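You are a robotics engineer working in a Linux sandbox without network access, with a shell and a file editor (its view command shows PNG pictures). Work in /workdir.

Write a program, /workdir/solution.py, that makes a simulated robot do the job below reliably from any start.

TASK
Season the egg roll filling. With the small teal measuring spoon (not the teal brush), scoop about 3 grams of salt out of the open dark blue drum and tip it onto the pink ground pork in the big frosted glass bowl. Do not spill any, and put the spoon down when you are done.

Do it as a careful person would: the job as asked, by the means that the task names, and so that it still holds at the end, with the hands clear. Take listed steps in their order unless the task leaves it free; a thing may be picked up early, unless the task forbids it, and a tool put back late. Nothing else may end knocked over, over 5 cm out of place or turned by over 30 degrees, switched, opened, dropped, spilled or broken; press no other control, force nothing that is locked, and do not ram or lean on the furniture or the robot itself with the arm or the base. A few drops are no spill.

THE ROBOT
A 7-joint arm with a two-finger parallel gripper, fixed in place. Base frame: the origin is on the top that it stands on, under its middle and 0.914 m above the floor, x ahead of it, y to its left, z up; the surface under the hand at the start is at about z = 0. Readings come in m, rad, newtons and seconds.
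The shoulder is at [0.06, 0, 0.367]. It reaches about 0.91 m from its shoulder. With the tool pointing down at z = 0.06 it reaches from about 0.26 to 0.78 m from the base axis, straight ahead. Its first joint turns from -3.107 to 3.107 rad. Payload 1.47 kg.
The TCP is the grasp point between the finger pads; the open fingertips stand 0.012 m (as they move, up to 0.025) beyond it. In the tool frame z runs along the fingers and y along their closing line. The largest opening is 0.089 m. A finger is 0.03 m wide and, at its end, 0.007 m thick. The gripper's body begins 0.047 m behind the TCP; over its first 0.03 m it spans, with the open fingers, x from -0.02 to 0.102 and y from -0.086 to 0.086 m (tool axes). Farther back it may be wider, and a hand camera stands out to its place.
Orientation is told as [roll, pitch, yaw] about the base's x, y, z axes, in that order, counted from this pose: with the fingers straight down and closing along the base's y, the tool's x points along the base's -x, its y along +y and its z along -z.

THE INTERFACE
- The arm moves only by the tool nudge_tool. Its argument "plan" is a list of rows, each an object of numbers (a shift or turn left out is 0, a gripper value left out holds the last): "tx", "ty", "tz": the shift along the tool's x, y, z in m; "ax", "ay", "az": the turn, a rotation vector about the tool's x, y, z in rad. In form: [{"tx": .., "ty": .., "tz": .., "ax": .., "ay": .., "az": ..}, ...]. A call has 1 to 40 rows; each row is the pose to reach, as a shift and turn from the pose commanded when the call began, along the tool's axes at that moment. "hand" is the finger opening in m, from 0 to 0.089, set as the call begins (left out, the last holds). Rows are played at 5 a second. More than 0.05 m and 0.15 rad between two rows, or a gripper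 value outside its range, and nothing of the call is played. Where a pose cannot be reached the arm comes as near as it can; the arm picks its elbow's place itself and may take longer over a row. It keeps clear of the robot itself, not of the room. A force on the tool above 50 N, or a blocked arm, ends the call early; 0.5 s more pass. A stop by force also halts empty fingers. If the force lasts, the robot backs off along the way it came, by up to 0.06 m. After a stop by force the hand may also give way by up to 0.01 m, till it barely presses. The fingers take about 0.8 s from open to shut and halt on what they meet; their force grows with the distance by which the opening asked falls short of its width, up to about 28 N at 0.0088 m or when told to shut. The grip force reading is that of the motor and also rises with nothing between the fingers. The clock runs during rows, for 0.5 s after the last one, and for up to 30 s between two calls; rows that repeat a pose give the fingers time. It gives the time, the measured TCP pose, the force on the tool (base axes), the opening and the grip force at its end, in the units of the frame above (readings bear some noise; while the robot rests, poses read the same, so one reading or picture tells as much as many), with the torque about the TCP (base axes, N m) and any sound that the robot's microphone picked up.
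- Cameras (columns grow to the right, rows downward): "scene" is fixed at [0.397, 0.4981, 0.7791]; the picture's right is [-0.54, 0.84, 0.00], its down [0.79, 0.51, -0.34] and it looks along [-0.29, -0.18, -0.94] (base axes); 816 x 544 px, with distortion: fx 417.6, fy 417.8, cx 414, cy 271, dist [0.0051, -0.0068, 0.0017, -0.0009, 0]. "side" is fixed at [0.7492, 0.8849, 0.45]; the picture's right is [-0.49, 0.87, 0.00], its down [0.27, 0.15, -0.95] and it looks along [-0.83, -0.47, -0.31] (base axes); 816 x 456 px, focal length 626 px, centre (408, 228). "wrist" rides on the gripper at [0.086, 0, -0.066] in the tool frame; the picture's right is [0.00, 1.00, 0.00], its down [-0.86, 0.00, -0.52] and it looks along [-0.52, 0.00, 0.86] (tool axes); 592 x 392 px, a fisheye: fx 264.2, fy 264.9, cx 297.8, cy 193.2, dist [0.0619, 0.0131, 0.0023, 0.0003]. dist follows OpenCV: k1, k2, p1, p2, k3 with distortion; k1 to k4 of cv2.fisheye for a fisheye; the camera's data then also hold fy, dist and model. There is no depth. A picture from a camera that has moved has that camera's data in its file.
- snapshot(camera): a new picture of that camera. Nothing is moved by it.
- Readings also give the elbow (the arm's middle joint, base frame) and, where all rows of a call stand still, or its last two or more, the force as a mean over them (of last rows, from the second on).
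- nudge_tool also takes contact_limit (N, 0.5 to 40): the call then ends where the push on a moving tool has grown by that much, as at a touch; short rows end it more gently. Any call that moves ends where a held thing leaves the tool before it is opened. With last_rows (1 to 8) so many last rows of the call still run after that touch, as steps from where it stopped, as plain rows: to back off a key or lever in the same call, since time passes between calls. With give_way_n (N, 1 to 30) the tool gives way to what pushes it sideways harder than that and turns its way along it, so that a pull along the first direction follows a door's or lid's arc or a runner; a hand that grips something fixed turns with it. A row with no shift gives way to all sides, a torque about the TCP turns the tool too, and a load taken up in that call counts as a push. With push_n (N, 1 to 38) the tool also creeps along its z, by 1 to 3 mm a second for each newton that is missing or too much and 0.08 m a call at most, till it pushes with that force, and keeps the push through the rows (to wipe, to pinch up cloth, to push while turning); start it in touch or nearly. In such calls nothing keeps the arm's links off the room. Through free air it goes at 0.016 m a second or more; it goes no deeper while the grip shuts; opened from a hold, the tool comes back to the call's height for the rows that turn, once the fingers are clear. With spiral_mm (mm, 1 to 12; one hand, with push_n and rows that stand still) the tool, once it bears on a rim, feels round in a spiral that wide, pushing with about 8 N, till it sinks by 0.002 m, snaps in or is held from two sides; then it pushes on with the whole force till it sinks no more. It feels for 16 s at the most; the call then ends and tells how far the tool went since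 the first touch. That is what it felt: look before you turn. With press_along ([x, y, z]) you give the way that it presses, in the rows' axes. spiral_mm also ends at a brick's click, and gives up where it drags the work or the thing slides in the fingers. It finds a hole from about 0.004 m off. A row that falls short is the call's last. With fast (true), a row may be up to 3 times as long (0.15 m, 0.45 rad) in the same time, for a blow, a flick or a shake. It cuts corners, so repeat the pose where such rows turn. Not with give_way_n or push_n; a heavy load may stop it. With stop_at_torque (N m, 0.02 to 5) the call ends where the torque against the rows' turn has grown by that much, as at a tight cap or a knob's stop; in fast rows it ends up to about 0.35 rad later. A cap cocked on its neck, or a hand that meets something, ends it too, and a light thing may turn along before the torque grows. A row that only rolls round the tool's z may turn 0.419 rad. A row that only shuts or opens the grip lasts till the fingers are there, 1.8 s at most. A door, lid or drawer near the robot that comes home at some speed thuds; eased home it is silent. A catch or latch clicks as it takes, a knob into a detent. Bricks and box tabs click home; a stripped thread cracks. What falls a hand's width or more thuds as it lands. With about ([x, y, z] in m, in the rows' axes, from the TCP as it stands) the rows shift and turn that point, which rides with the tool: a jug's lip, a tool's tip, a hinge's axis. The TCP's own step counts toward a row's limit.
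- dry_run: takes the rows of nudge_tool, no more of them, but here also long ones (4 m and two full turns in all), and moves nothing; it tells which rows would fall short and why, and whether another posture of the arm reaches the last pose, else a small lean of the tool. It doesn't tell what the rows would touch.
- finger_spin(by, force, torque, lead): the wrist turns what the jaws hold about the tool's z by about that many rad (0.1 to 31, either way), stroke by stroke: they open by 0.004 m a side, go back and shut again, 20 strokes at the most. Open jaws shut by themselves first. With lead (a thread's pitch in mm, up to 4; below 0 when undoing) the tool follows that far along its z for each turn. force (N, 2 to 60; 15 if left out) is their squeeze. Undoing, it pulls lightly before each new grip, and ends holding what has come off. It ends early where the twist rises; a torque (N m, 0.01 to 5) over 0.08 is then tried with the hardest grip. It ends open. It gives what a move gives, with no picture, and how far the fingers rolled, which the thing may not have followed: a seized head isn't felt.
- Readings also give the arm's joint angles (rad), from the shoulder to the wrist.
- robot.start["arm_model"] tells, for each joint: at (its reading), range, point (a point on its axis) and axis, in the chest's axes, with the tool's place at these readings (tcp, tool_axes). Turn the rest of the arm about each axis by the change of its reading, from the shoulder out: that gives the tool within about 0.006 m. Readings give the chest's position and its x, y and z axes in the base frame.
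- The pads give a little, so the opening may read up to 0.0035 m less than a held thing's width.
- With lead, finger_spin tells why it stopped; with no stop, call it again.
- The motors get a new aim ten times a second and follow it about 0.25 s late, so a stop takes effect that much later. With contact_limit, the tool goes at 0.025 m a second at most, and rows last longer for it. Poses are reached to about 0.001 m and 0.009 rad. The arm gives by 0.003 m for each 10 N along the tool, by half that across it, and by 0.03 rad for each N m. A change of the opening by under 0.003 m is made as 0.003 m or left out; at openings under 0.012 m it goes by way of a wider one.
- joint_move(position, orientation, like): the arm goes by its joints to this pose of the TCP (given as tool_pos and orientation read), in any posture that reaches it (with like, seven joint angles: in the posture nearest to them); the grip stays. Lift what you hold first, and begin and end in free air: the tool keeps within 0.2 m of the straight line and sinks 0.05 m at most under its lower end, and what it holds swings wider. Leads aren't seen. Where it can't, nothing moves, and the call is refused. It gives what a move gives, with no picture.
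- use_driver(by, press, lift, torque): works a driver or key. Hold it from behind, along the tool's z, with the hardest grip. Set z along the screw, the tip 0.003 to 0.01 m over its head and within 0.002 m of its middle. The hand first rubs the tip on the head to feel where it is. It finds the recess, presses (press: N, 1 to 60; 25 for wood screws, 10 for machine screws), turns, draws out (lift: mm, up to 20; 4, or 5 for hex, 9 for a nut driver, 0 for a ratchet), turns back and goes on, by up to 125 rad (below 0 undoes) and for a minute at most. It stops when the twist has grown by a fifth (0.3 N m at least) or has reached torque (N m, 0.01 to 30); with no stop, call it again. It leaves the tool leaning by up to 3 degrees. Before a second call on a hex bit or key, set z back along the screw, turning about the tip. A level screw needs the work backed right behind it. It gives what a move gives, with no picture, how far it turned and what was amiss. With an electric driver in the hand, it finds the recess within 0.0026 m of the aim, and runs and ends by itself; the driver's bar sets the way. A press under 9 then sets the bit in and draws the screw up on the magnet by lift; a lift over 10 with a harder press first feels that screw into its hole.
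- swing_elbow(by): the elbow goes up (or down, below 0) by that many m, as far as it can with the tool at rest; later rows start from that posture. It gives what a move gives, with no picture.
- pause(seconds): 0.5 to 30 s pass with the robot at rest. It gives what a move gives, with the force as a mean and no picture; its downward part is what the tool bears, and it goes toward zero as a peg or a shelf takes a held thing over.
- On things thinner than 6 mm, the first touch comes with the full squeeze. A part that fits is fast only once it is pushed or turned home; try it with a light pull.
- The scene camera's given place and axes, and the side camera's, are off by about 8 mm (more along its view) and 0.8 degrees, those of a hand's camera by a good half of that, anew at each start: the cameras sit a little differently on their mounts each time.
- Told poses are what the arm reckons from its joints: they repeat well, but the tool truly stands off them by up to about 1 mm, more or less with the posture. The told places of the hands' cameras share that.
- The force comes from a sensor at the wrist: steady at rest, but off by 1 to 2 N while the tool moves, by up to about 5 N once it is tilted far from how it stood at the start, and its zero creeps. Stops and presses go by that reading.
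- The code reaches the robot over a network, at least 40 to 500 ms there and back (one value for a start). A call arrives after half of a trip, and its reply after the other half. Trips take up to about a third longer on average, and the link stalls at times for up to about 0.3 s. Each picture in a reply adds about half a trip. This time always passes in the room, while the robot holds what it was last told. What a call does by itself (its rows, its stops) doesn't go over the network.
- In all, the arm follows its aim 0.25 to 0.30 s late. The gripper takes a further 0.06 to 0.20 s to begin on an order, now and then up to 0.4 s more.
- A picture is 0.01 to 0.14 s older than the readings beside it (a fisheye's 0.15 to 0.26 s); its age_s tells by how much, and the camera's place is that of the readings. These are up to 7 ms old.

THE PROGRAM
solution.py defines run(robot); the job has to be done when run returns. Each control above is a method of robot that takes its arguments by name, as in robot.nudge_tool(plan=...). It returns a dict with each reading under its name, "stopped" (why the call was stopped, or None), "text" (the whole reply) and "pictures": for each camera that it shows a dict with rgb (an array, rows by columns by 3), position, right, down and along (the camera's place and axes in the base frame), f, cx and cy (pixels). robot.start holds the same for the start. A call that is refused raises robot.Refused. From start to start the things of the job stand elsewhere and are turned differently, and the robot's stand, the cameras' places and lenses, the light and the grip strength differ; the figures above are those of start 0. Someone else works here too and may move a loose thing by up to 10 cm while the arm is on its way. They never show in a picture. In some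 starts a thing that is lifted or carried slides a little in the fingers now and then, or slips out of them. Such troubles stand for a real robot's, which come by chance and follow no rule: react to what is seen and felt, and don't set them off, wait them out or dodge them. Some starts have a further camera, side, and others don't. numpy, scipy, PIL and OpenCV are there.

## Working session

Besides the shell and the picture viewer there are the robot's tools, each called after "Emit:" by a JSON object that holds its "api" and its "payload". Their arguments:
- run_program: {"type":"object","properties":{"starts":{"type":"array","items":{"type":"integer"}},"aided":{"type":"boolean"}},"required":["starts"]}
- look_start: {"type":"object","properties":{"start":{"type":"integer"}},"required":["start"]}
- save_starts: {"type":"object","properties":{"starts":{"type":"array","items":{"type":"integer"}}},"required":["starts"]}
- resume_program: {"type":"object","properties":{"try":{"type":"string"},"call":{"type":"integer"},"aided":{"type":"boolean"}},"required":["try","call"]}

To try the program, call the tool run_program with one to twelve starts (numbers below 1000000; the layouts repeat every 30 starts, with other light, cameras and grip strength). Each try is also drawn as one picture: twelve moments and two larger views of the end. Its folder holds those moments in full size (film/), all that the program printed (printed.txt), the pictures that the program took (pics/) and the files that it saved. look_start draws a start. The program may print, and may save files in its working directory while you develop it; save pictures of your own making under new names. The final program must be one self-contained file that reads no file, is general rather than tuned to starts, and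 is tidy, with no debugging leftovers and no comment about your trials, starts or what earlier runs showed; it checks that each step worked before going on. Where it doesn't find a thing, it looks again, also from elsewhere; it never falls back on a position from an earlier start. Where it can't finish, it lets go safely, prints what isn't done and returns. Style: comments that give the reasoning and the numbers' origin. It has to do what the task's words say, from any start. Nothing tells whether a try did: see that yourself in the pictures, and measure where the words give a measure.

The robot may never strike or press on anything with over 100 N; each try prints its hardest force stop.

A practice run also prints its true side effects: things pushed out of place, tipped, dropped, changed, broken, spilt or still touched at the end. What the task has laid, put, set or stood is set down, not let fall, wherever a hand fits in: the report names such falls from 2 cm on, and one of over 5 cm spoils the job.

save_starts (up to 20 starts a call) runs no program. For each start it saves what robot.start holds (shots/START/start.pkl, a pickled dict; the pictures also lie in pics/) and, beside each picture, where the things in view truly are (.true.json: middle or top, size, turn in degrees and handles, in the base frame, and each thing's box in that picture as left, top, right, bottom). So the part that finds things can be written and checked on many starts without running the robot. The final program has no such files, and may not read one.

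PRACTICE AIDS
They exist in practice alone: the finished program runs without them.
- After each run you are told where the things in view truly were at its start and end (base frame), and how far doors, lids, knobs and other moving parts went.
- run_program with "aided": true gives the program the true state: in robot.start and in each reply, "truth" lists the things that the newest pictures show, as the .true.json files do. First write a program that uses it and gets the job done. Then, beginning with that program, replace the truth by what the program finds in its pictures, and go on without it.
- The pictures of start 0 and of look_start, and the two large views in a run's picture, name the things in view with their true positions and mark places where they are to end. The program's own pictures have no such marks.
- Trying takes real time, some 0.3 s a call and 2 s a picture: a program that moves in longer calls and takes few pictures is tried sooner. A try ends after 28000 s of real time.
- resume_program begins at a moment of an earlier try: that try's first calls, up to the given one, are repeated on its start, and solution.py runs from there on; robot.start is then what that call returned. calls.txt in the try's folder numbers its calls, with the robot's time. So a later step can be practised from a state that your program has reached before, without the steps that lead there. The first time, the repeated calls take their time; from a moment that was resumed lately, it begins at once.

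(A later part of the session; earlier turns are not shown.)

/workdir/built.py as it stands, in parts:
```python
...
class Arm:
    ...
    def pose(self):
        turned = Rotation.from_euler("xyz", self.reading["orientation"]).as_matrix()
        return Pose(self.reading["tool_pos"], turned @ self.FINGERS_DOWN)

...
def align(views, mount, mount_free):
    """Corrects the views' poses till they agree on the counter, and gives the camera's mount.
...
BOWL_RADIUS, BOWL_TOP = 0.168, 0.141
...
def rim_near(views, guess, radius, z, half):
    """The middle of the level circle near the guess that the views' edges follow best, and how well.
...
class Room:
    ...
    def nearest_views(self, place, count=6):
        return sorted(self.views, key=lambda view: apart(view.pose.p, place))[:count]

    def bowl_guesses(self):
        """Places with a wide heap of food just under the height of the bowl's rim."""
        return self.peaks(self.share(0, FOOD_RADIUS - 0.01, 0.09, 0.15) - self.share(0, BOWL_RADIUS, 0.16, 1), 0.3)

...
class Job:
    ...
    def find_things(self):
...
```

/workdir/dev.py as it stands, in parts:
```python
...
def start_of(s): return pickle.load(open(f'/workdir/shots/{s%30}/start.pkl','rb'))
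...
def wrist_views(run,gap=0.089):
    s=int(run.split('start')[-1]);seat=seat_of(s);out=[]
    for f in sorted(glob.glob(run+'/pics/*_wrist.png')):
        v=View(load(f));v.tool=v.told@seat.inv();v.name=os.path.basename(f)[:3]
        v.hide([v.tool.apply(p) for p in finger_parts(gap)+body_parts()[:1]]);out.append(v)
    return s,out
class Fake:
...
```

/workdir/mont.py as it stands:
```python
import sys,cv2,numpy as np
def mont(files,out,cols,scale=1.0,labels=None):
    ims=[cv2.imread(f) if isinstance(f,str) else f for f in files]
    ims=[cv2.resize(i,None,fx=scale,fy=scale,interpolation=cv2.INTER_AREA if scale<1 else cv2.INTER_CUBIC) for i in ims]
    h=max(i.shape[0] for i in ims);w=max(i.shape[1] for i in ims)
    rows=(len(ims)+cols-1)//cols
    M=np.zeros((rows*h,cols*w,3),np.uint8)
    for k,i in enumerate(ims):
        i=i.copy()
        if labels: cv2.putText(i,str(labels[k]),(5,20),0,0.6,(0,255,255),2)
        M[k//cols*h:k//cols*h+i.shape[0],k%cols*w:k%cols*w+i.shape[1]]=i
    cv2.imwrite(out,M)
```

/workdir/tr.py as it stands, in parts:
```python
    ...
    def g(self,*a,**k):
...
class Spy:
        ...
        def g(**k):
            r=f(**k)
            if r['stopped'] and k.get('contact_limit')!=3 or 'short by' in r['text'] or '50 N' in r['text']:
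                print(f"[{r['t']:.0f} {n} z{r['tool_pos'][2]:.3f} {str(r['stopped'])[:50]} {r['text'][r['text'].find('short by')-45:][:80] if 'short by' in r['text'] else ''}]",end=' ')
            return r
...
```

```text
truly, at the start (base frame, m): teal measuring spoon middle [0.019, 0.431, 0.003], turned 125.0 degrees; salt drum middle [0.26, 0.46, 0.064], turned 0.0 degrees; frosted glass bowl middle [0.02, 0.676, 0.078], turned 0.0 degrees; egg roll middle [0.237, 0.27, 0.018], turned 87.0 degrees; egg roll middle [0.282, 0.27, 0.018], turned 90.0 degrees; egg roll middle [0.327, 0.27, 0.018], turned 93.0 degrees; steel tray middle [0.33, 0.27, 0.009], turned 0.0 degrees; egg roll middle [0.372, 0.27, 0.018], turned 96.0 degrees; egg roll wrapper middle [0.041, 0.26, 0.005], its own corners [[-0.057, 0.177, 0.003], [0.12, 0.161, 0.005], [0.136, 0.339, 0.005], [-0.041, 0.355, 0.004]], 100% lying open; egg roll wrapper middle [0.043, 0.255, 0.004], its own corners [[-0.04, 0.158, 0.004], [0.137, 0.17, 0.004], [0.126, 0.348, 0.004], [-0.052, 0.336, 0.004]], 100% lying open; egg roll wrapper middle [0.044, 0.259, 0.002], its own corners [[-0.043, 0.165, 0.002], [0.135, 0.171, 0.001], [0.13, 0.349, 0.002], [-0.048, 0.343, 0.002]], 100% lying open; egg roll wrapper middle [0.038, 0.258, 0.003], its own corners [[-0.056, 0.172, 0.002], [0.121, 0.162, 0.002], [0.132, 0.34, 0.003], [-0.046, 0.35, 0.002]], 100% lying open; teal pastry brush middle [-0.112, 0.391, 0.062], turned 109.0 degrees
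truly, at the end (base frame, m): teal measuring spoon middle [0.103, 0.443, 0.003], turned -51.0 degrees; salt drum middle [0.26, 0.46, 0.064], turned 0.0 degrees; frosted glass bowl middle [0.02, 0.676, 0.078], turned 0.0 degrees; teal pastry brush middle [-0.112, 0.391, 0.062], turned 109.0 degrees; egg roll middle [0.237, 0.27, 0.018], turned 87.0 degrees; egg roll wrapper middle [0.041, 0.26, 0.005], its own corners [[-0.057, 0.177, 0.003], [0.12, 0.161, 0.005], [0.136, 0.339, 0.005], [-0.041, 0.355, 0.004]], 100% lying open; egg roll middle [0.282, 0.27, 0.018], turned 90.0 degrees; egg roll wrapper middle [0.043, 0.255, 0.004], its own corners [[-0.04, 0.158, 0.004], [0.137, 0.17, 0.004], [0.126, 0.348, 0.004], [-0.052, 0.336, 0.004]], 100% lying open; egg roll wrapper middle [0.044, 0.259, 0.002], its own corners [[-0.043, 0.165, 0.002], [0.135, 0.171, 0.001], [0.13, 0.349, 0.002], [-0.048, 0.343, 0.002]], 100% lying open; egg roll wrapper middle [0.038, 0.258, 0.003], its own corners [[-0.056, 0.172, 0.002], [0.121, 0.162, 0.002], [0.132, 0.34, 0.003], [-0.046, 0.35, 0.002]], 100% lying open; brush cup middle [-0.105, 0.375, 0.038], turned 0.0 degrees
58 surve ; 85 begin ; 91 begin 0.38 sw [0.05,0.0,-0.35,0.0]; 111 pick True; 136 begin 0.38 tr [0.31,0.6]; 149 put_d ; 154 find_ [0.31, 0.597]; [156 nudge_tool z0.397 None m can: row 10 (row 10: the arm is stretched; short by 0.013 m and 0.0 rad)
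joint] 162 begin 0.43 sw [0.09,0.0,0.79,0.0]; 182 pick True; w2.2=0.07; 189 begin 0.37 tr [2.88,0.96]; w4.5=2.44; w4.8=2.62; w5.5=3.22; 242 begin 0.22 tr ; w5.5=0.00; 258 turn_ True; 262 begin 0.11 tr [0.07,0.48]; 275 put_d ; 280 find_ [0.071, 0.481]; About 3.2 g of salt are on the pork, and the spoon is put down.

start 194: the program ran to its end; ended at 305 s after 135 calls; force stops 0; side effects: none; picture: runs/057_start194/film.png
truly, at the start (base frame, m): teal measuring spoon middle [0.688, -0.136, 0.003], turned 137.0 degrees; salt drum middle [0.863, -0.212, 0.064], turned -45.0 degrees; frosted glass bowl middle [0.846, 0.111, 0.078], turned -45.0 degrees; oyster sauce cap middle [0.229, 0.125, 0.29], turned 67.0 degrees; big fluted bowl middle [0.505, 0.218, 0.054], turned -45.0 degrees; cornstarch lid middle [0.355, -0.006, 0.148], turned -45.0 degrees; oyster sauce bottle middle [0.229, 0.125, 0.147], turned 67.0 degrees; frying pan middle [0.241, 0.486, 0.115], turned 88.0 degrees; portable gas stove middle [0.209, 0.418, 0.044], turned -45.0 degrees; cornstarch canister middle [0.355, -0.006, 0.076], turned -45.0 degrees; garlic powder lid middle [0.654, 0.287, 0.008], turned -45.0 degrees; teal pastry brush middle [0.551, 0.002, 0.062], turned 64.0 degrees; carrot piece middle [0.67, 0.174, 0.02], turned 55.0 degrees; carrot piece middle [0.699, 0.184, 0.023], turned -25.0 degrees; small fluted bowl middle [0.459, 0.553, 0.041], turned -45.0 degrees; brush cup middle [0.544, -0.014, 0.038], turned -45.0 degrees
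truly, at the end (base frame, m): teal measuring spoon middle [0.744, -0.084, 0.003], turned -117.0 degrees; salt drum middle [0.863, -0.212, 0.064], turned -45.0 degrees; frosted glass bowl middle [0.846, 0.111, 0.078], turned -45.0 degrees; teal pastry brush middle [0.551, 0.002, 0.062], turned 64.0 degrees; brush cup middle [0.544, -0.014, 0.038], turned -45.0 degrees; cornstarch lid middle [0.355, -0.006, 0.148], turned -45.0 degrees; egg roll wrapper middle [0.566, -0.198, 0.005], its own corners [[0.438, -0.188, 0.003], [0.553, -0.324, 0.005], [0.69, -0.21, 0.005], [0.575, -0.073, 0.004]], 100% lying open; egg roll wrapper middle [0.564, -0.204, 0.004], its own corners [[0.438, -0.213, 0.004], [0.571, -0.33, 0.004], [0.689, -0.196, 0.004], [0.554, -0.079, 0.004]], 100% lying open; egg roll wrapper middle [0.563, -0.198, 0.003], its own corners [[0.435, -0.192, 0.002], [0.554, -0.324, 0.002], [0.687, -0.206, 0.003], [0.568, -0.073, 0.002]], 100% lying open; egg roll wrapper middle [0.568, -0.202, 0.002], its own corners [[0.44, -0.206, 0.002], [0.57, -0.328, 0.001], [0.693, -0.198, 0.002], [0.562, -0.076, 0.002]], 100% lying open; egg roll wrapper middle [0.564, -0.201, 0.001], its own corners [[0.436, -0.199, 0.001], [0.56, -0.327, 0.001], [0.689, -0.204, 0.001], [0.565, -0.076, 0.001]], 100% lying open; egg roll middle [0.712, -0.33, 0.018], turned 42.0 degrees
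truly, parts that move: gas can cover turns from 0 (shut) to 100 (open) degrees: -0 at the start, -0 to -0 on the way, -0 at the end; gas stove knob turns from 0 (shut) to 165 (open) degrees: 0 at the start, 0 to 0 on the way, 0 at the end
63 surve ; 86 begin ; 94 begin 0.27 sw [0.03,3.14,-0.35,0.0]; 108 touch 2; 114 pick True; 126 begin 0.44 tr [0.31,-0.27]; 134 touch 3; 139 put_d ; 144 find_ [0.315, -0.275]; 153 begin 0.43 sw [0.09,0.0,1.05,0.0]; 174 pick True; w2.2=0.08; 187 begin 0.03 sw [6.02,0.66]; w4.5=1.22; 219 moved -5,-1; w5.7=1.21; w7.4=2.37; w7.7=3.06; 254 begin 0.34 tr ; 255 moved -3,-2; w7.7=0.03; 271 turn_ True; 282 begin 0.04 sw [0.77,-0.04]; 296 put_d ; 302 find_ [0.768, -0.039]; About 3.1 g of salt are on the pork, and the spoon is put down.
```

View /workdir/runs/057_start179/film.png

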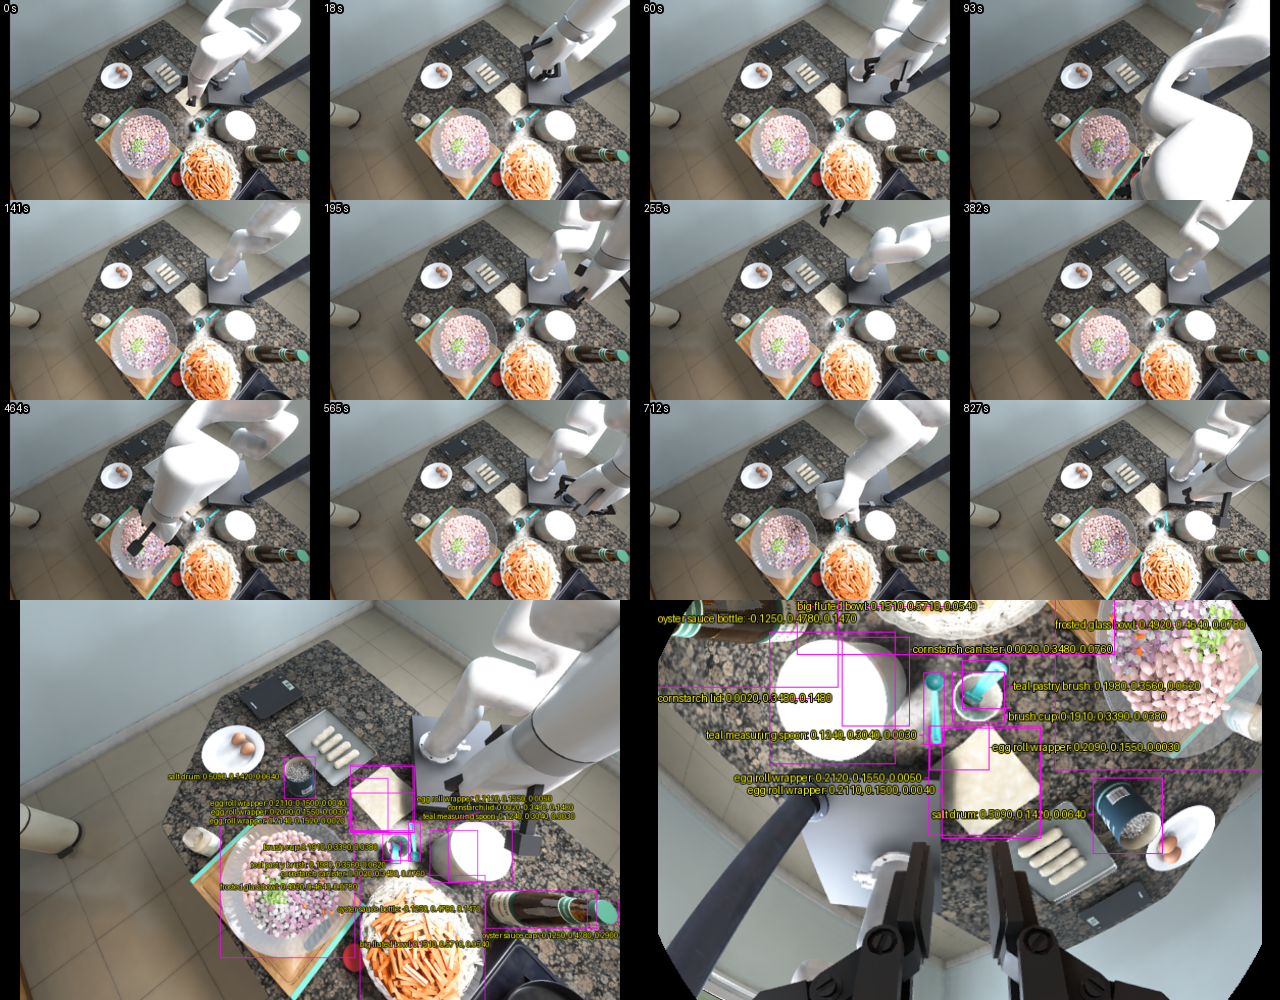

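```bash
cd /workdir && cat src/g_room.py && cat dev.py
```

```text
# ------------------------------------------------------------------ the counter and what is on it

# Sizes of the two vessels, measured in stereo pictures; both rims are level circles.
DRUM_RADIUS, DRUM_TOP = 0.045, 0.128
BOWL_RADIUS, BOWL_TOP = 0.168, 0.141
FOOD_RADIUS, FOOD_TOP = 0.125, 0.115


def rim_near(views, guess, radius, z, half):
    """The middle of the level circle near the guess that the views' edges follow best, and how well.

    Each edge votes with its direction alone, so the faint rim of the glass counts like any other.
    At the rim's height only the rim falls in the same place in all views."""
    cell = radius / 45 if radius < 0.1 else 0.0015
    grid = plane_grid(guess, half + radius + 4 * cell, cell, z)
    votes, count = np.zeros(grid.shape[:2], complex), np.zeros(grid.shape[:2])
    for view in views:
        flat, valid = view.sample(grid, view.grey)
        light = np.log(flat + 10.0)
        slope = sum(ndimage.gaussian_filter(light, 1.0, order) * unit for order, unit in (((1, 0), 1), ((0, 1), 1j)))
        valid = ndimage.binary_erosion(valid, iterations=3, border_value=1)
        votes += valid * slope ** 2 / (np.abs(slope) ** 2 + 0.02 ** 2)
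        count += valid
    votes /= np.maximum(count, 1)
    ring = plane_grid([0, 0], radius + 4 * cell, cell, 0) @ [1, 1j, 0]
    weight = np.exp(-0.5 * ((np.abs(ring) - radius) / (1.2 * cell)) ** 2)
    fit = fftconvolve(votes, weight * np.exp(-2j * np.angle(ring)) / weight.sum(), "valid").real
    peak = np.unravel_index(fit.argmax(), fit.shape)
    return level(np.add(guess[:2], (np.array(peak) - len(fit) // 2) * cell), 0.0), fit.max()


class Room:
    """Heights over the counter, from stereo pairs, and how far any point is from what stands there."""

    CELL = 0.005
    FLAT = 0.007   # m: the stereo heights of the bare counter stay under this

    def __init__(self, stations, centre):
        self.views = [view for station in stations for view in station]
        self.grid = plane_grid(centre, 1.25, self.CELL, 0.0)
        pairs = [pair for station in stations for pair in zip(station, station[1:] + station)]
        self.eyes, self.clouds = [a.pose.p for a, _ in pairs], [stereo_points(a, b) for a, b in pairs]
        self.heights = self.tops(self.clouds)
        self.floor = self.tops([cloud[cloud[:, 2] < 0.035] for cloud in self.clouds])   # under overhangs too

    def index(self, points):
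        return (np.asarray(points)[..., :2] - self.grid[0, 0, :2]) / self.CELL

    def cells(self, points):
        return tuple(np.clip(np.rint(self.index(points)).astype(int), 0, len(self.grid) - 1).T)

    def ceilings(self):
        """How high each spot can be at most, as lines of sight of two clouds have passed over it."""
        levels = np.arange(0.02, 0.37, 0.02)
        passes = np.zeros(levels.shape + self.heights.shape, np.uint8)
        for eye, cloud in zip(self.eyes, self.clouds):
            for layer, z in zip(passes, levels):
                rays = cloud[cloud[:, 2] < z - 0.015] - eye
                layer[self.cells(eye + rays * (z - eye[2]) / rays[:, 2:])] += 1
        passes[-1] = 2
        return ndimage.grey_opening(levels[(passes >= 2).argmax(0)], 5) - 0.03   # tall things are 25 mm wide

    def tops(self, clouds):
        """The height that two clouds, and a third of all that saw the spot, reach; -1 where unseen."""
        layers = np.full((len(clouds),) + self.grid.shape[:2], -1, np.float32)
        for layer, points in zip(layers, clouds):
            np.maximum.at(layer, self.cells(points), points[:, 2])
        rank = np.maximum(1, (layers > -1).sum(0) // 3)
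        tops = np.take_along_axis(-np.sort(-layers, 0), rank[None], 0)[0]
        usual = ndimage.median_filter(tops, 3)
        return np.where((usual < tops) | (tops == -1), usual, tops)   # lone spikes are mismatches

    def distances(self, place):
        return np.linalg.norm(self.grid[..., :2] - place[:2], axis=2)

    def share(self, inner, outer, low, high):
        """For each spot, the share of a ring about it that has heights between low and high."""
        ring = np.linalg.norm(plane_grid([0, 0], outer, self.CELL, 0), axis=2)
        ring = (ring >= inner) & (ring <= outer)
        return fftconvolve((self.heights > low) & (self.heights < high), ring / ring.sum(), "same")

    def peaks(self, score, least):
        """The places of the best scores, at least 0.1 m apart."""
        places = []
        while score.max() > least and len(places) < 5:
            places.append(self.grid[np.unravel_index(score.argmax(), score.shape)])
            score = np.where(self.distances(places[-1]) < 0.1, 0, score)
        return places

    def nearest_views(self, place, count=6):
        return sorted(self.views, key=lambda view: apart(view.pose.p, place))[:count]

    def bowl_guesses(self):
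        """Places with a wide heap of food just under the height of the bowl's rim."""
        return self.peaks(self.share(0, FOOD_RADIUS - 0.01, 0.09, 0.15) - self.share(0, BOWL_RADIUS, 0.16, 1), 0.3)

    def drum_guesses(self):
        """Places with a small raised floor, the salt, that stand clear of other tall things."""
        return self.peaks(self.share(0, 0.035, 0.05, 0.135) - self.share(0.06, 0.08, 0.05, 1), 0.4)

    def vessel(self, guesses, radius, top):
        """The guess, refined, at which a rim of that size is. True rims fit by 0.5 to 0.8, others by under 0.3."""
        fits = [rim_near(self.nearest_views(guess), guess, radius, top, 0.02 + radius / 4) for guess in guesses]
        return max(((fit, place) for place, fit in fits if fit > 0.4), key=lambda pair: pair[0], default=(0, None))[1]

    def salt_level(self, drum):
        """The height of the grains' tops, which stand a third of a grain over the middle of their surface."""
        points = np.vstack(self.clouds)
        return np.median(points[np.linalg.norm(points[:, :2] - drum[:2], axis=1) < 0.03, 2]) + 0.002

    def take_out(self, spoon):
        """Clears the spoon from the map, down to what lies round it."""
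        covered = np.zeros(self.heights.shape, np.uint8)
        cv2.fillPoly(covered, [np.rint(self.index(spoon.apply(OUTLINE))[:, ::-1]).astype(np.int32)], 1)
        near = ndimage.distance_transform_edt(covered == 0) * self.CELL < 0.012
        for heights in (self.heights, self.floor):
            heights[near & (heights < spoon.p[2] + 0.008)] = max(spoon.p[2] - CUP_DEPTH - 0.004, 0)

    def carry_over(self, old, new, radius):
        """Follows a vessel that someone has moved."""
        spots = np.argwhere(self.distances(old) < radius + 0.012)
        tops = self.heights[tuple(spots.T)]
        self.heights[tuple(spots.T)] = 0.02
        moved = tuple((spots + np.rint((new - old)[:2] / self.CELL).astype(int)).T)
        self.heights[moved] = np.maximum(self.heights[moved], tops)

    def settle(self, bowl, drum, spoon):
        """Works out the distance to the nearest thing, and to the edge of the bare counter.

        Stereo sees the glass badly, and the hand may have to reach under its rim. So the bowl
        goes in as a solid of its own, by its outline as seen from the side. To get a fallen spoon
        out, it is hollow instead, down to 25 mm deep in the loose food."""
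        heights = self.heights.copy()
        # What was not seen, and the top of what is tall, counts as high as it could be.
        unsure = (heights == -1) | (heights > 0.1)
        heights[unsure] = np.maximum(heights, np.maximum(self.ceilings(), self.FLAT))[unsure]
        filled = FOOD_TOP - 0.025 if is_raised(spoon) else BOWL_TOP + 0.005
        for place, radius, top in ((np.zeros(2), 0.2, 0.12), (bowl, FOOD_RADIUS, filled)):   # the robot, the food
            heights[(self.distances(place) < radius) & (heights > top)] = top
        under_rim = (self.distances(bowl) >= FOOD_RADIUS) & (self.distances(bowl) < BOWL_RADIUS + 0.015)
        heights[under_rim] = np.where(self.floor > -1, self.floor, 0.017)[under_rim]
        heights[self.distances(drum) < DRUM_RADIUS + self.CELL / 2] = DRUM_TOP
        self.bare = ndimage.distance_transform_edt(np.abs(heights) < self.FLAT - 0.002) * self.CELL

        self.corner = np.maximum(np.rint(self.index((bowl + drum + spoon.p) / 3)).astype(int) - 125, 0)
        part = tuple(slice(first, first + 250) for first in self.corner)
        z = np.arange(0, 0.36, self.CELL)
        wall = np.interp(z, (0.016, 0.04, 0.07, 0.1, BOWL_TOP), (0.07, 0.1, 0.125, 0.146, BOWL_RADIUS))
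        solid = heights[part][..., None] > np.maximum(z - self.CELL / 2, self.FLAT)
        # The robot's plate, 0.28 by 0.35 m, stands out from its round foot 0.07 m over the counter.
        plate = (np.abs(self.grid[..., :2] - [0, 0.045]) < [0.152, 0.187]).all(2) & (heights < 0.125)
        solid[(plate & (self.distances(np.zeros(2)) > 0.135))[part]] &= z > 0.065
        outside = self.distances(bowl)[part][..., None] - wall
        solid |= (outside < 0.005) & (z < np.where(outside < -0.008, filled, BOWL_TOP + 0.005))
        inside = ndimage.distance_transform_edt(solid) - solid
        self.field = ((ndimage.distance_transform_edt(~solid) - inside) * self.CELL).astype(np.float32)

    def clearance(self, points):
        """Distance of each point from all that stands on the counter; the counter itself aside."""
        where = np.concatenate([self.index(points) - self.corner, points[..., 2:] / self.CELL], -1)
        inside = ndimage.map_coordinates(self.field, np.moveaxis(where, -1, 0), order=1, mode="nearest")
        return np.maximum(inside, points[..., 2] - 0.36)

    def bare_round(self, points):
        """How far the bare counter reaches round each point."""
        return ndimage.map_coordinates(self.bare, np.moveaxis(self.index(points), -1, 0), order=0)


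def pork_spot(views, bowl):
    """The middle of the pork, or None.

    Colour casts and glare can make the pork white, so it is told from its neighbours: on the
    scale from green (scallion) to purple (onion) it lies between them, and it is the one wide,
    even patch there."""
    cell = 0.002
    grid = plane_grid(bowl, BOWL_RADIUS, cell, FOOD_TOP)
    food = np.linalg.norm(grid[..., :2] - bowl[:2], axis=2) < FOOD_RADIUS - 0.005
    total, count = np.zeros(food.shape), np.zeros(food.shape)
    for view in views:
        flat, valid = view.sample(grid)
        valid &= food
        if valid.sum() > 0.7 * food.sum():
            r, g, b = cv2.GaussianBlur(flat.astype(np.float32), (0, 0), 2).transpose(2, 0, 1)
            purple = (b - g + 0.2 * (r - g)) / (r + g + b + 30)
            low, middle, high = np.percentile(purple[valid], (15, 50, 85))
            total += valid * (purple - middle) / (high - low + 1e-6)
            count += valid
    if not count.any():
        return None
    purple = total / np.maximum(count, 1)
    disc = np.linalg.norm(plane_grid([0, 0], 0.05, cell, 0), axis=2) <= 0.05   # the pork is 0.11 m wide
    even = max((fftconvolve((count > 0) * np.maximum(1 - np.abs(purple - tone) / 0.6, 0), disc / disc.sum(), "same")
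                for tone in np.percentile(purple[count > 0], (25, 35, 45, 55))), key=np.max)
    return grid[even > even.max() - 0.02].mean(0) if even.max() > 0.6 else None
import glob,json,os,pickle,sys,time,cv2,numpy as np
from mont import mont
np.set_printoptions(precision=4,suppress=True,linewidth=160)
SRC=''.join(open(f).read() for f in sorted(glob.glob('/workdir/src/[a-z]_*.py')))
open('/workdir/built.py','w').write(SRC)
from built import *
def load(f):
    d=json.load(open(f[:-4]+'.json'));d['rgb']=cv2.imread(f)[...,::-1].copy();return d
def start_of(s): return pickle.load(open(f'/workdir/shots/{s%30}/start.pkl','rb'))
def truth_of(s):
    th={}
    for f in glob.glob(f'/workdir/shots/{s%30}/pics/*.true.json'):
        for t in json.load(open(f))['things']: th[t['name']]=t
    return th
def seat_of(s):
    st=start_of(s)
    class R: start=st
    return Arm(R).pose.inv()@View(st['pictures']['wrist']).told
def wrist_views(run,gap=0.089):
    s=int(run.split('start')[-1]);seat=seat_of(s);out=[]
    for f in sorted(glob.glob(run+'/pics/*_wrist.png')):
        v=View(load(f));v.tool=v.told@seat.inv();v.name=os.path.basename(f)[:3]
        v.hide([v.tool.apply(p) for p in finger_parts(gap)+body_parts()[:1]]);out.append(v)
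    return s,out
class Fake:
    def __init__(s,st): s.start=st
def replay(run,n=None,first=0):
    """job with the survey of a run rebuilt from its pictures"""
    f=f'/workdir/v/J{os.path.basename(run)}_{first}.pkl'
    s=int(run.split('start')[-1]);job=Job(Fake(start_of(s)))
    if os.path.exists(f): job.stations,job.mount=pickle.load(open(f,'rb'))
    else:
        calls=[l.split() for l in open(run+'/calls.txt')];names=[c[-1] for c in calls];pat='joint_move pause snapshot nudge_tool pause snapshot nudge_tool pause snapshot'.split()
        at=[i for i in range(first,len(names)) if names[i:i+9]==pat]
        at=[a for k,a in enumerate(at) if a-at[0]<=13*k][:n]
        V=wrist_views(run)[1][1:]
        for a in at:
            job.stations.append([V[names[:a+j].count('snapshot')] for j in (2,5,8)])
        job.mount=align([v for st in job.stations for v in st],job.mount,True)
        pickle.dump((job.stations,job.mount),open(f,'wb'))
    job.spoon=find_spoon([v for st in job.stations[:3] for v in st]);job.find_things();job.salt=job.room.salt_level(job.drum);job.room.take_out(job.spoon);job.settle();return job
def hmap(z):
    im=cv2.applyColorMap(np.clip(np.maximum(z+0.005,0)**0.6*600,0,255).astype(np.uint8),cv2.COLORMAP_TURBO);im[z==-1]=0;return im
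def brief(pl,n=2): return [(round(float(p.merit),2),round(float(p.task.cost),2),np.round(p.task.note,2).tolist() if isinstance(p.task.note,tuple) else None) for p in pl[:n]]
```

```bash
cd /workdir && cat > y.py <<'E'
from dev import *
run='runs/057_start179'
calls=[l.split() for l in open(run+'/calls.txt')];names=[c[-1] for c in calls];pat='joint_move pause snapshot nudge_tool pause snapshot nudge_tool pause snapshot'.split()
at=[i for i in range(len(names)) if names[i:i+9]==pat]
V=wrist_views(run)[1][1:]
sts=[[V[names[:a+j].count('snapshot')] for j in (2,5,8)] for a in at]
for a,st in zip(at,sts): print(a,calls[a][1],st[0].name,np.mean([v.pose.p for v in st],0))
job=Job(Fake(start_of(179)))
for k,st in enumerate(sts[:6]):
    job.stations.append(st)
    job.mount=align([v for s in job.stations[-5:] for v in s],job.mount,True)
    f=job.find_things()
    print(k,job.bowl,job.drum,job.pork,job.spoon and job.spoon.p,[ (g[:2].round(3),round(rim_near(job.room.nearest_views(g),g,BOWL_RADIUS,BOWL_TOP,.02+BOWL_RADIUS/4)[1],2)) for g in job.room.bowl_guesses()])
pickle.dump((sts,at,job.mount,job.bowl),open('v/s179.pkl','wb'))
E
time python y.py
```

```text
1 6.1 005 [0.3036 0.2661 0.4711]
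11 20.8 017 [0.5113 0.1402 0.4713]
21 39.3 029 [0.1293 0.353  0.4711]
31 61.4 041 [-0.0004  0.354   0.4709]
40 87.3 052 [0.268  0.6682 0.471 ]
50 116.3 064 [-0.0331  0.6843  0.4712]
60 143.5 076 [0.7071 0.2714 0.4711]
70 170.0 088 [-0.001   0.3541  0.471 ]
80 197.7 100 [-0.0599  0.6886  0.471 ]
90 229.0 112 [ 0.406  -0.1075  0.4712]
100 257.9 123 [ 0.7309 -0.2073  0.4707]
110 288.0 134 [-0.0006  0.354   0.471 ]
127 325.9 152 [ 0.3888 -0.6199  0.4711]
138 355.9 167 [-0.5833 -0.2732  0.4711]
150 389.9 183 [-0.1447 -0.6702  0.4713]
160 424.0 194 [0.1296 0.3531 0.4708]
170 437.8 204 [0.0815 0.5044 0.4709]
180 456.4 215 [0.4422 0.5393 0.4712]
190 478.3 226 [0.4948 0.395  0.4711]
200 503.5 237 [0.5119 0.1403 0.4708]
221 564.0 260 [0.1298 0.353  0.4711]
231 576.5 270 [-0.0012  0.354   0.4711]
240 593.0 279 [0.177  0.4893 0.4711]
250 615.6 290 [0.4949 0.3944 0.4708]
260 642.1 301 [0.5129 0.1405 0.471 ]
293 725.3 336 [0.1248 0.3537 0.4712]
303 739.2 346 [0.5111 0.1414 0.4713]
313 757.8 357 [0.437  0.3992 0.4713]
323 780.0 367 [0.0022 0.3566 0.4712]
0 None [0.5099 0.141  0.    ] None [0.114  0.2938 0.0145] [(array([0.03, 0.14]), np.float64(0.13)), (array([-0.065,  0.105]), np.float64(0.11)), (array([-0.045,  0.21 ]), np.float64(0.11)), (array([0.145, 0.53 ]), np.float64(0.2)), (array([0.05 , 0.495]), np.float64(0.1))]
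1 None [0.5089 0.14   0.    ] None [0.1158 0.2924 0.0145] [(array([0.03 , 0.135]), np.float64(0.13)), (array([0.425, 0.425]), np.float64(0.16)), (array([-0.07,  0.11]), np.float64(0.12)), (array([0.325, 0.465]), np.float64(0.06)), (array([0.135, 0.525]), np.float64(0.19))]
2 None [0.5099 0.14   0.    ] None [0.117  0.292  0.0145] [(array([0.035, 0.115]), np.float64(0.1)), (array([-0.01 ,  0.205]), np.float64(0.13)), (array([0.07, 0.02]), np.float64(0.1)), (array([-0.065,  0.11 ]), np.float64(0.1)), (array([0.42 , 0.425]), np.float64(0.13))]
3 None [0.5109 0.14   0.    ] None [0.1167 0.292  0.0145] [(array([0.035, 0.11 ]), np.float64(0.12)), (array([0.03, 0.01]), np.float64(0.12)), (array([-0.065,  0.11 ]), np.float64(0.12)), (array([-0.01,  0.2 ]), np.float64(0.12)), (array([0.125, 0.065]), np.float64(0.05))]
4 None [0.5109 0.141  0.    ] None [0.1166 0.2923 0.0145] [(array([0.035, 0.11 ]), np.float64(0.12)), (array([0.03, 0.01]), np.float64(0.12)), (array([-0.065,  0.115]), np.float64(0.12)), (array([-0.03 ,  0.685]), np.float64(0.14)), (array([0.42 , 0.435]), np.float64(0.21))]
5 None [0.5099 0.141  0.    ] None [0.1163 0.2923 0.0145] [(array([-0.115,  0.73 ]), np.float64(0.18)), (array([0.03, 0.11]), np.float64(0.12)), (array([-0.025,  0.685]), np.float64(0.15)), (array([-0.215,  0.74 ]), np.float64(0.2)), (array([0.035, 0.01 ]), np.float64(0.12))]
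real	1m13.887s
user	1m11.531s
sys	0m2.911s
```

```bash
cd /workdir && cat src/e_hand.py src/h_plan.py
```

```text
# ------------------------------------------------------------------ shapes of hand and spoon

CAMERA = np.array([0.086, 0.0, -0.066])   # in the tool frame


def box(x, y, z, spacing=0.011):
    """Points on the faces of a box given by its three ranges."""
    sides = [np.linspace(lo, hi, max(2, int(np.ceil((hi - lo) / spacing)) + 1)) for lo, hi in (x, y, z)]
    points = np.stack(np.meshgrid(*sides, indexing="ij"), -1)
    face = np.ones(points.shape[:3], bool)
    face[1:-1, 1:-1, 1:-1] = False
    return points[face]


def fingertip(gap):
    """How far the fingertips stand beyond the TCP: 0.025 m shut, 0.012 m wide open, and by touch 1.3 mm more."""
    return 0.0263 - 0.013 * (gap / 0.089) ** 2


def pad_corner(gap, lean=1.0):
    """The spot of the pads, in the tool frame, that comes lowest when the hand leans that much."""
    return np.array([-0.013 * np.clip(lean / rad(15), -1, 1), 0, fingertip(gap)])


def finger_parts(gap):
    """Pad, knuckle and outer link of both fingers in the tool frame, as measured from the side."""
    tip, half = fingertip(gap), gap / 2
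    parts = [box((-0.015, 0.015), (half, half + 0.008), (tip - 0.015, tip), 0.008),
             box((-0.015, 0.015), (half, half + 0.019), (tip - 0.072, tip - 0.015)),
             box((-0.006, 0.006), (half + 0.019, 0.056 + 0.35 * gap), (tip - 0.095, tip - 0.055))]
    return parts + [part * [1, -1, 1] for part in parts]


def body_parts():
    """The rest of the hand in the tool frame: shell, rear box, camera, its bracket, and wrist."""
    around = np.array([heading(a) for a in np.arange(0, 2 * np.pi, np.pi / 10)])
    rounded = np.sign(around) * np.abs(around) ** 0.6
    shell = [rounded * [np.interp(z, (-0.157, -0.047), (0.039, 0.027)), 0.055, 0] + UP * z
             for z in np.linspace(-0.157, -0.047, 10)]
    wrist = [around * 0.043 + UP * z for z in np.arange(-0.27, -0.16, 0.015)]
    camera = box((-0.013, 0.013), (-0.016, 0.016), (-0.014, 0.014)) @ turn([0, rad(31), 0]) + [0.096, 0, -0.083]
    return [np.vstack(shell), box((-0.06, -0.03), (-0.02, 0.02), (-0.13, -0.087)), camera,
            np.linspace([0.04, 0, -0.13], [0.09, 0, -0.098], 6), np.vstack(wrist)]


# ------------------------------------------------------------------ planning

HELD_GAP = 0.016
SPARE_GAP = 0.011   # 5 mm on each side of the spoon: a wider opening needs more room for its fingers
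PEEP_GAP = 0.045   # open enough for the camera to see the spoon between the fingers
TIPPED = rad(138)   # the grains cling: most leave at 110 degrees, the last at 135
SCOOP_DIPS = ((rad(55), 0.0), (rad(38), 0.3))   # with their costs; the flatter one reaches farther
SKIMMING, DEEPEST = 0.0022, 0.015   # depths at which the cup begins to fill, and the fingers near the drum's rim

Task = namedtuple("Task", "poses cost note")   # poses of the tool, the first one in free air
Plan = namedtuple("Plan", "merit lead task posture end")   # lead: the way to the task, None for a swing
Grasp = namedtuple("Grasp", "back azimuth lean roll")   # back from the cup; azimuth from the spoon's


def tool_azimuth(pose):
    return azimuth_of(pose.R[:, 1]) + np.pi / 2


def grasp_gap(grasp):
    return SPARE_GAP + (handle_width(grasp.back) if grasp.back else 2 * CUP_RADIUS)


def grasp_pose(spoon, grasp):
    """The tool with the lowest corner of its pads beside the grasped spot, on what bears the spoon."""
    R = tool_axes(azimuth_of(spoon.R[:, 0]) + grasp.azimuth, grasp.lean, grasp.roll)
    gap = grasp_gap(grasp)
    corner = R @ pad_corner(gap, grasp.lean)
    lowest = (np.vstack(finger_parts(gap)) @ R[2]).min()
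    spot = spoon.apply([-grasp.back, 0, 0])
    ground = spot[2] - 0.012 if is_raised(spoon) else spoon.apply(SPOON_BODY)[:, 2].min()
    return Pose(level(spot - corner, ground - lowest), R)


def scoop_path(drum, salt, azimuth, dip, depth):
    """Poses of the spoon for a stroke across the drum with the cup's middle that deep in the salt.

    It goes in steeply, as the handle has to pass the near rim, moves towards the far wall and
    levels out while it rises. A nod then sheds grains that perch on the lip and would fall off on
    the way, and a tilt back rolls the rest to the middle. It begins and ends level over the drum."""
    first, last, slope = (np.interp(dip, rad([38, 55]), pair)
                          for pair in ((0.013, -0.003), (0.024, 0.016), rad([35, 42])))
    stroke = [(first - 0.008, salt + 0.018, dip), (first, salt - depth + 0.004, dip), (last, salt - depth, slope),
              (last + 0.002, salt + 0.002, rad(33)), (0.02, salt + 0.017, rad(22)), (0.016, DRUM_TOP, rad(14))]
    nod = [(0.006, DRUM_TOP + 0.002, rad(38)), (0.005, DRUM_TOP + 0.008, rad(38)), (0.005, DRUM_TOP + 0.02, 0)]
    tilt_back = [(0.0, DRUM_TOP + 0.04, rad(-20)), (0.0, DRUM_TOP + 0.045, rad(-20))]
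    rest = [(0.0, DRUM_TOP + 0.035, 0)]
    keys = rest + stroke + nod + tilt_back + rest
    return [Pose(level(drum + ahead * heading(azimuth), z), spoon_axes(azimuth, down)) for ahead, z, down in keys]


class Planner:
    """Finds ways for the tool that are clear of the room and that the arm can follow."""

    def __init__(self, model, room, daring=0.0):
        self.model, self.room, self.daring = model, room, daring
        self.body = np.vstack(body_parts())
        self.fingers = cache(lambda gap: np.vstack(finger_parts(HELD_GAP)[2::3] if gap is None else finger_parts(gap)))

    def room_left(self, poses, gap, hold=None):
        """What is left between the hand and the room on this way, beyond a margin that is 2 mm
        for fingers and spoon, which have to come close to things, and 6 mm for the rest.

        With no gap, the fingers' ends are left out: they go into the drum, which is solid in the map."""
        poses = poses[:1] + fill_in(poses, 0.015, 0.1)
        p, R = np.array([pose.p for pose in poses]), np.array([pose.R.T for pose in poses])
        near = np.vstack([self.fingers(gap), hold.apply(SPOON_BODY)]) if hold else self.fingers(gap)
        near, body = near @ R + p[:, None], self.body @ R + p[:, None]
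        if body[..., 2].min() < 0.01:
            return -1.0
        return self.daring + min(self.room.clearance(near).min() - 0.002, self.room.clearance(body).min() - 0.006)

    def forearm_clear(self, track):
        """For each path of a track, whether forearm and wrist stay off the room. The housings of
        their joints stand out from the line through them by up to 0.06 m."""
        joints = self.model.forward(track.reshape(-1, 7))[2]
        line = np.concatenate([np.linspace(joints[:, 3], joints[:, 5], 6), [(2 * joints[:, 5] + joints[:, 6]) / 3]])
        return (self.room.clearance(line) > 0.07).all(0).reshape(track.shape[:2]).all(0)

    def transits(self, a, b, gap, hold):
        """Ways from a to b, turning either way round, each at the lowest height that is clear."""
        shoulder = self.model.shoulder
        short = wrap(tool_azimuth(b) - tool_azimuth(a))
        rest = turn_vector(a.R.T @ turn(-UP * short) @ b.R)
        bearing = azimuth_of(a.p - shoulder)
        sweep = wrap(azimuth_of(b.p - shoulder) - bearing)
        ways = []
        for swing in (short, short - np.copysign(2 * np.pi, short)):
            if abs(swing) > rad(300):
                continue
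            shares = np.linspace(0, 1, 2 + int(max(abs(swing), 3 * abs(sweep)) / 0.7))
            radii = np.linspace(apart(a.p, shoulder), apart(b.p, shoulder), len(shares))
            across = [Pose(shoulder + radius * heading(bearing + share * sweep),
                           turn(UP * swing * share) @ a.R @ turn(rest * share))
                      for share, radius in zip(shares, radii)]
            for z in np.arange(max(a.p[2], b.p[2]), TRAVEL + 0.06, 0.03):
                way = [pose.at_height(z) for pose in across]
                if self.room_left(way, gap, hold) > 0.022:
                    ways.append(way)
                    break
        return ways

    def rank(self, leads, tasks, starts):
        """Plans for those of the ways that can be followed from their postures, the best first."""
        if not tasks:
            return []
        track, freedom = self.model.trace(np.array(starts), [(lead or []) + task.poses
                                                             for lead, task in zip(leads, tasks)])
        travel = np.abs(np.diff(track, axis=0)).max(2).sum(0)
        usable = (freedom > 0.05) & self.forearm_clear(track)
        flipped = track[-1, :, 5] < -0.7   # a wrist bent backwards has little range left for the work
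        merit = np.minimum(freedom, 0.45) - 0.02 * travel - 0.2 * flipped
        plans = [Plan(merit[i] - tasks[i].cost, leads[i], tasks[i], starts[i], track[-1, i])
                 for i in np.flatnonzero(usable)]
        return sorted(plans, key=lambda plan: -plan.merit)

    def by_transit(self, tasks, pose, posture, gap, hold):
        """Plans that carry the tool from the pose to a task on a path of our own."""
        pairs = [([pose] + way, task) for task in tasks for way in self.transits(pose, task.poses[0], gap, hold)]
        return self.rank([lead for lead, _ in pairs], [task for _, task in pairs], [posture] * len(pairs))

    def by_swing(self, tasks):
        """Plans that begin high above a task, in whichever posture suits it."""
        if not tasks:
            return []
        tasks = [task._replace(poses=[task.poses[0].at_height(max(TRAVEL, task.poses[0].p[2]))] + task.poses)
                 for task in tasks]
        seeds = np.array([self.model.seeds(task.poses[0].p) for task in tasks])
        owner = np.repeat(np.arange(len(tasks)), seeds.shape[1])
        q, there = self.model.solve(seeds.reshape(-1, 7), np.array([tasks[i].poses[0].p for i in owner]),
                                    np.array([tasks[i].poses[0].R for i in owner]), 30, ease=0.3)
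        kept = np.flatnonzero(there & (np.abs(q[:, 2]) < 1.2) & (q[:, 1] > -1.2))   # elbow up
        kept = kept[np.argsort(np.abs(q[kept, 2]))]   # of like postures, keep the most upright
        kept = kept[np.unique(np.column_stack([owner, np.rint(q[:, 4:] / 1.5)])[kept], axis=0, return_index=True)[1]]
        return self.rank([None] * len(kept), [tasks[i] for i in owner[kept]], q[kept])

    def approaches(self, pose, gap, hold, cost, note):
        """Tasks that come down on a pose at the counter: from straight above, or at a slant from
        the side. Their last 25 mm are straight down."""
        if self.room_left([pose, pose.shifted(0.025 * UP)], gap, hold) < 0:
            return []
        tasks = []
        for aside in (0.0, 0.06, 0.12):
            for way in rad(np.arange(0, 360 if aside else 1, 45)):
                entry = pose.shifted(0.13 * UP + aside * heading(way))
                poses = [entry, pose.shifted(0.025 * UP), pose]
                left = self.room_left(poses, gap, hold)
                if left > 0 and self.room_left([entry.at_height(TRAVEL), entry], PEEP_GAP, hold) > 0.005:
                    tasks.append(Task(poses, cost + aside + 25 * max(0.012 - left, 0), note))
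            if tasks and apart(pose.p, self.model.shoulder) > 0.3:   # nearer, the arm may need a slant
                break
        return sorted(tasks, key=lambda task: task.cost)[:8]

    def grasps(self, spoon, choices):
        """Tasks that take the lying spoon by one of the choices, which are pairs of grasp and cost."""
        tasks = []
        for grasp, cost in choices:
            pose = grasp_pose(spoon, grasp)
            hold = None if is_raised(spoon) else pose.inv() @ spoon   # the map can't part it from what it lies on
            tasks += self.approaches(pose, grasp_gap(grasp), hold, cost, grasp)
        return sorted(tasks, key=lambda task: task.cost)[:120]

    def grasp_room(self, spoon, choices):
        """The most room that one of the grasps has round the lying spoon."""
        return max(self.room_left([grasp_pose(spoon, grasp)], grasp_gap(grasp)) for grasp, _ in choices)

    def slides(self, spoon, choices):
        """Tasks that draw the spoon, by a corner of the shut fingers pressed into its cup, to where
        one of the grasps has room. The cup is round, so the hand may lean any way that is free."""
        goals = []
        for length, way in product((0.03, 0.05, 0.075, 0.1), rad(np.arange(0, 360, 22.5))):
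            path = fill_in([spoon, spoon.shifted(length * heading(way))], 0.01, 1)
            swept = np.array([pose.apply(SPOON_BODY) for pose in path])
            left = self.grasp_room(path[-1], choices) if self.room.clearance(swept).min() > 0.003 else -1
            if left > 0.004:
                rough = self.room.bare_round(np.array([pose.p for pose in path])).min() < 0.01
                goals.append((2 * length + 20 * max(0.02 - left, 0) + 0.3 * rough, path[-1]))
        tasks = []
        for azimuth, lean, roll in product(rad(np.arange(0, 360, 10)), rad([55, 42, 30, -35]), rad([0, -15, 15])):
            R = tool_axes(azimuth, lean, roll)
            pose = Pose(spoon.p - 0.009 * UP - R @ pad_corner(0.0, lean), R)
            for task in self.approaches(pose, 0.0, None, 0.4 * abs(roll), None)[:2]:
                for cost, goal in sorted(goals, key=lambda pair: pair[0])[:8]:
                    after = [pose.shifted(goal.p - spoon.p + z * UP) for z in (0, 0.13)]
                    if self.room_left([pose] + after, 0.0) > 0:
                        tasks.append(Task(task.poses + after, task.cost + cost, goal))
        return sorted(tasks, key=lambda task: task.cost)[:120]

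    def resting_places(self, near, azimuth):
        """Poses for the spoon with 2 cm of bare counter all round, with a cost; the nearest first."""
        spots = plane_grid(near, 0.4, 0.025, CUP_DEPTH).reshape(-1, 3)
        places = []
        for swing in rad(np.arange(-180, 180, 30)):
            R = spoon_axes(azimuth + swing, REST_DIP)
            cups = spots + 0.05 * heading(azimuth + swing)
            free = self.room.bare_round(cups[:, None] + OUTLINE[::4] @ R.T).min(1) >= 0.02
            places += [(2 * apart(spot, near) + 0.06 * abs(swing), Pose(cup, R))
                       for spot, cup in zip(spots[free], cups[free])]
        return sorted(places, key=lambda place: place[0])

    def landing(self, hold):
        """Poses of the tool that lay the held spoon down, as seen from its lying pose.

        Where it has turned in the fingers, one end has to touch first, or the hand would meet the
        counter before it. Held upside down, it comes down steeply on its cup, with the camera under
        the hand, and turns in the fingers as they lower its handle."""
        upside_down = hold.R[2, 2] > 0
        for dip in rad([55, 60, 65, 70, 75] if upside_down else [-5, 0, -10, 5, -15]):
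            spoon = Pose(np.zeros(3), spoon_axes(0, dip))
            spoon = spoon.at_height(-spoon.apply(SPOON_BODY)[:, 2].min())
            if (spoon @ hold.inv()).apply(self.body)[:, 2].min() > 0.011:
                break
        poses, corner = [spoon @ hold.inv()], pad_corner(HELD_GAP)
        if upside_down:
            swing = turn_vector(tool_axes(np.pi, rad(-35)) @ poses[0].R.T)
            for share in np.linspace(0.2, 1, 5):
                lowered = Pose(spoon.p, spoon_axes(0, dip + share * (rad(5) - dip)))
                R = turn(share * swing) @ poses[0].R
                poses.append(Pose((lowered @ hold.inv()).apply(corner) - R @ corner, R))
        return [lying(np.zeros(2), 0).inv() @ pose for pose in poses]

    def scoops(self, drum, salt, hold, furrows=()):
        """Tasks that scoop at the greatest depth, one for each azimuth and dip that is clear.
        Those along one of the furrows, which are azimuths too, cost more."""
        tasks = []
        for azimuth, (dip, cost) in product(rad(np.arange(0, 360, 15)), SCOOP_DIPS):
            poses = [spoon @ hold.inv() for spoon in scoop_path(drum, salt, azimuth, dip, DEEPEST)]
            if self.room_left(poses, None) > 0.006:
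                worn = sum(abs(wrap(azimuth - furrow)) < rad(50) for furrow in furrows)
                tasks.append(Task(poses, cost + 0.5 * worn, (azimuth, dip)))
        return tasks

    def tips(self, target, highest, hold):
        """Tasks that turn the level spoon over about its cup, which stays above the target.

        The turn ends with the camera under the hand, as the fingers then needn't point upwards.
        The cup rises only as the camera comes down, and by then most of the grains have left."""
        tasks = []
        azimuths = azimuth_of(target - self.model.shoulder) + rad(np.arange(0, 360, 40))   # the first reaches farthest
        for azimuth, swing in product(azimuths, rad([-130, -90, -50, -15, 15, 50, 90, 130, 180])):
            ends = [Pose(target, spoon_axes(azimuth)), Pose(target, spoon_axes(azimuth + swing + np.pi, TIPPED))]
            poses, rise, early = [], 0.0, 0.0
            for spoon in ends[:1] + fill_in(ends, 1, 0.2):
                pose = spoon @ hold.inv()
                while (target[2] + rise <= highest
                       and self.room_left(poses[-1:] + [pose.shifted(rise * UP)], HELD_GAP, hold) < 0.012):
                    rise += 0.01
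                poses.append(pose.shifted(rise * UP))
                early = rise if spoon.R[2, 2] > np.cos(rad(118)) else early
            if target[2] + rise <= highest:
                tasks.append(Task(poses, 5 * early + 1.5 * rise, None))
        return tasks
```

```bash
cd /workdir && sed -n 208,222p runs/057_start179/calls.txt; tail -22 runs/057_start179/calls.txt; ls runs/057_start179/film; cat tr.py
```

```text
208 510.0 s pause
209 510.2 s snapshot
210 536.7 s nudge_tool
211 539.0 s nudge_tool
212 541.7 s joint_move
213 541.9 s dry_run
214 544.0 s nudge_tool
215 545.2 s pause
216 545.4 s snapshot
217 547.3 s nudge_tool
218 552.2 s nudge_tool
219 554.7 s nudge_tool
220 557.6 s nudge_tool
221 560.0 s nudge_tool
222 564.0 s joint_move
322 765.2 s snapshot
323 777.6 s nudge_tool
324 780.0 s joint_move
325 781.2 s pause
326 781.4 s snapshot
327 783.9 s nudge_tool
328 785.1 s pause
329 785.3 s snapshot
330 787.3 s nudge_tool
331 788.5 s pause
332 788.7 s snapshot
333 807.9 s nudge_tool
334 809.5 s nudge_tool
335 812.1 s joint_move
336 812.3 s dry_run
337 814.5 s nudge_tool
338 815.7 s pause
339 815.9 s snapshot
340 818.2 s nudge_tool
341 822.0 s nudge_tool
342 824.1 s nudge_tool
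343 827.0 s nudge_tool
00_0s.png
01_18s.png
02_60s.png
03_93s.png
04_141s.png
05_195s.png
06_255s.png
07_382s.png
08_464s.png
09_565s.png
10_712s.png
11_827s.png
def trace(cls,name):
    f=getattr(cls,name)
    def g(self,*a,**k):
        try: r=f(self,*a,**k)
        except Trouble as e:
            if not isinstance(e,Lost): print(f"{self.arm.reading['t']:.0f} {name}!",end='; ')
            raise
        x=r
        if isinstance(r,Plan):
            n=r.task.note
            if isinstance(n,tuple) and isinstance(n[1],Pose): n=[n[0],*n[1].p[:2]]
            x=f"{r.merit:.2f} {'sw' if r.lead is None else 'tr'} {'' if n is None else np.round(n.p[:2] if isinstance(n,Pose) else n,2).tolist()}".replace(', ',',')
        elif name=='find_spoon_again': x=np.round(self.spoon.p[:2],3).tolist()
        elif isinstance(r,(float,np.ndarray)): x=round(float(np.linalg.norm(r) if name=='follow' else r)*1000)
        if (r is False and name=='renew_grasp') or (name=='follow' and x<4) or (name=='touch_down' and abs(x)<2): return r
        print(f"{self.arm.reading['t']:.0f} {name[:5]} {'' if x is None else x}",end='; ')
        return r
    setattr(cls,name,g)
for n in ('survey','begin','pick','slide','put_down','touch_down','follow','turn_over','renew_grasp','find_spoon_again'): trace(Job,n)
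_run=run
class Spy:
    def __init__(s,r): s.r=r
    def __getattr__(s,n):
        f=getattr(s.r,n)
        if n not in ('nudge_tool','joint_move'): return f
        def g(**k):
            r=f(**k)
            if r['stopped'] and k.get('contact_limit')!=3 or 'short by' in r['text'] or '50 N' in r['text']:
                print(f"[{r['t']:.0f} {n} z{r['tool_pos'][2]:.3f} {str(r['stopped'])[:50]} {r['text'][r['text'].find('short by')-45:][:80] if 'short by' in r['text'] else ''}]",end=' ')
            return r
        return g
def run(robot): _run(Spy(robot))
def _wg(self):
    r=_w(self);print(f"w{self.dug*1000:.1f}={r:.2f}",end='; ');return r
_w=Job.weigh;Job.weigh=_wg
def _ck(self):
    h=self.hold;_c(self);d=h.inv().apply(self.hold.p)
    if np.linalg.norm(d)>.004: print(f"{self.arm.reading['t']:.0f} moved {d[0]*1e3:.0f},{d[2]*1e3:.0f}",end='; ')
_c=Job.check_spoon_in_hand;Job.check_spoon_in_hand=_ck
```

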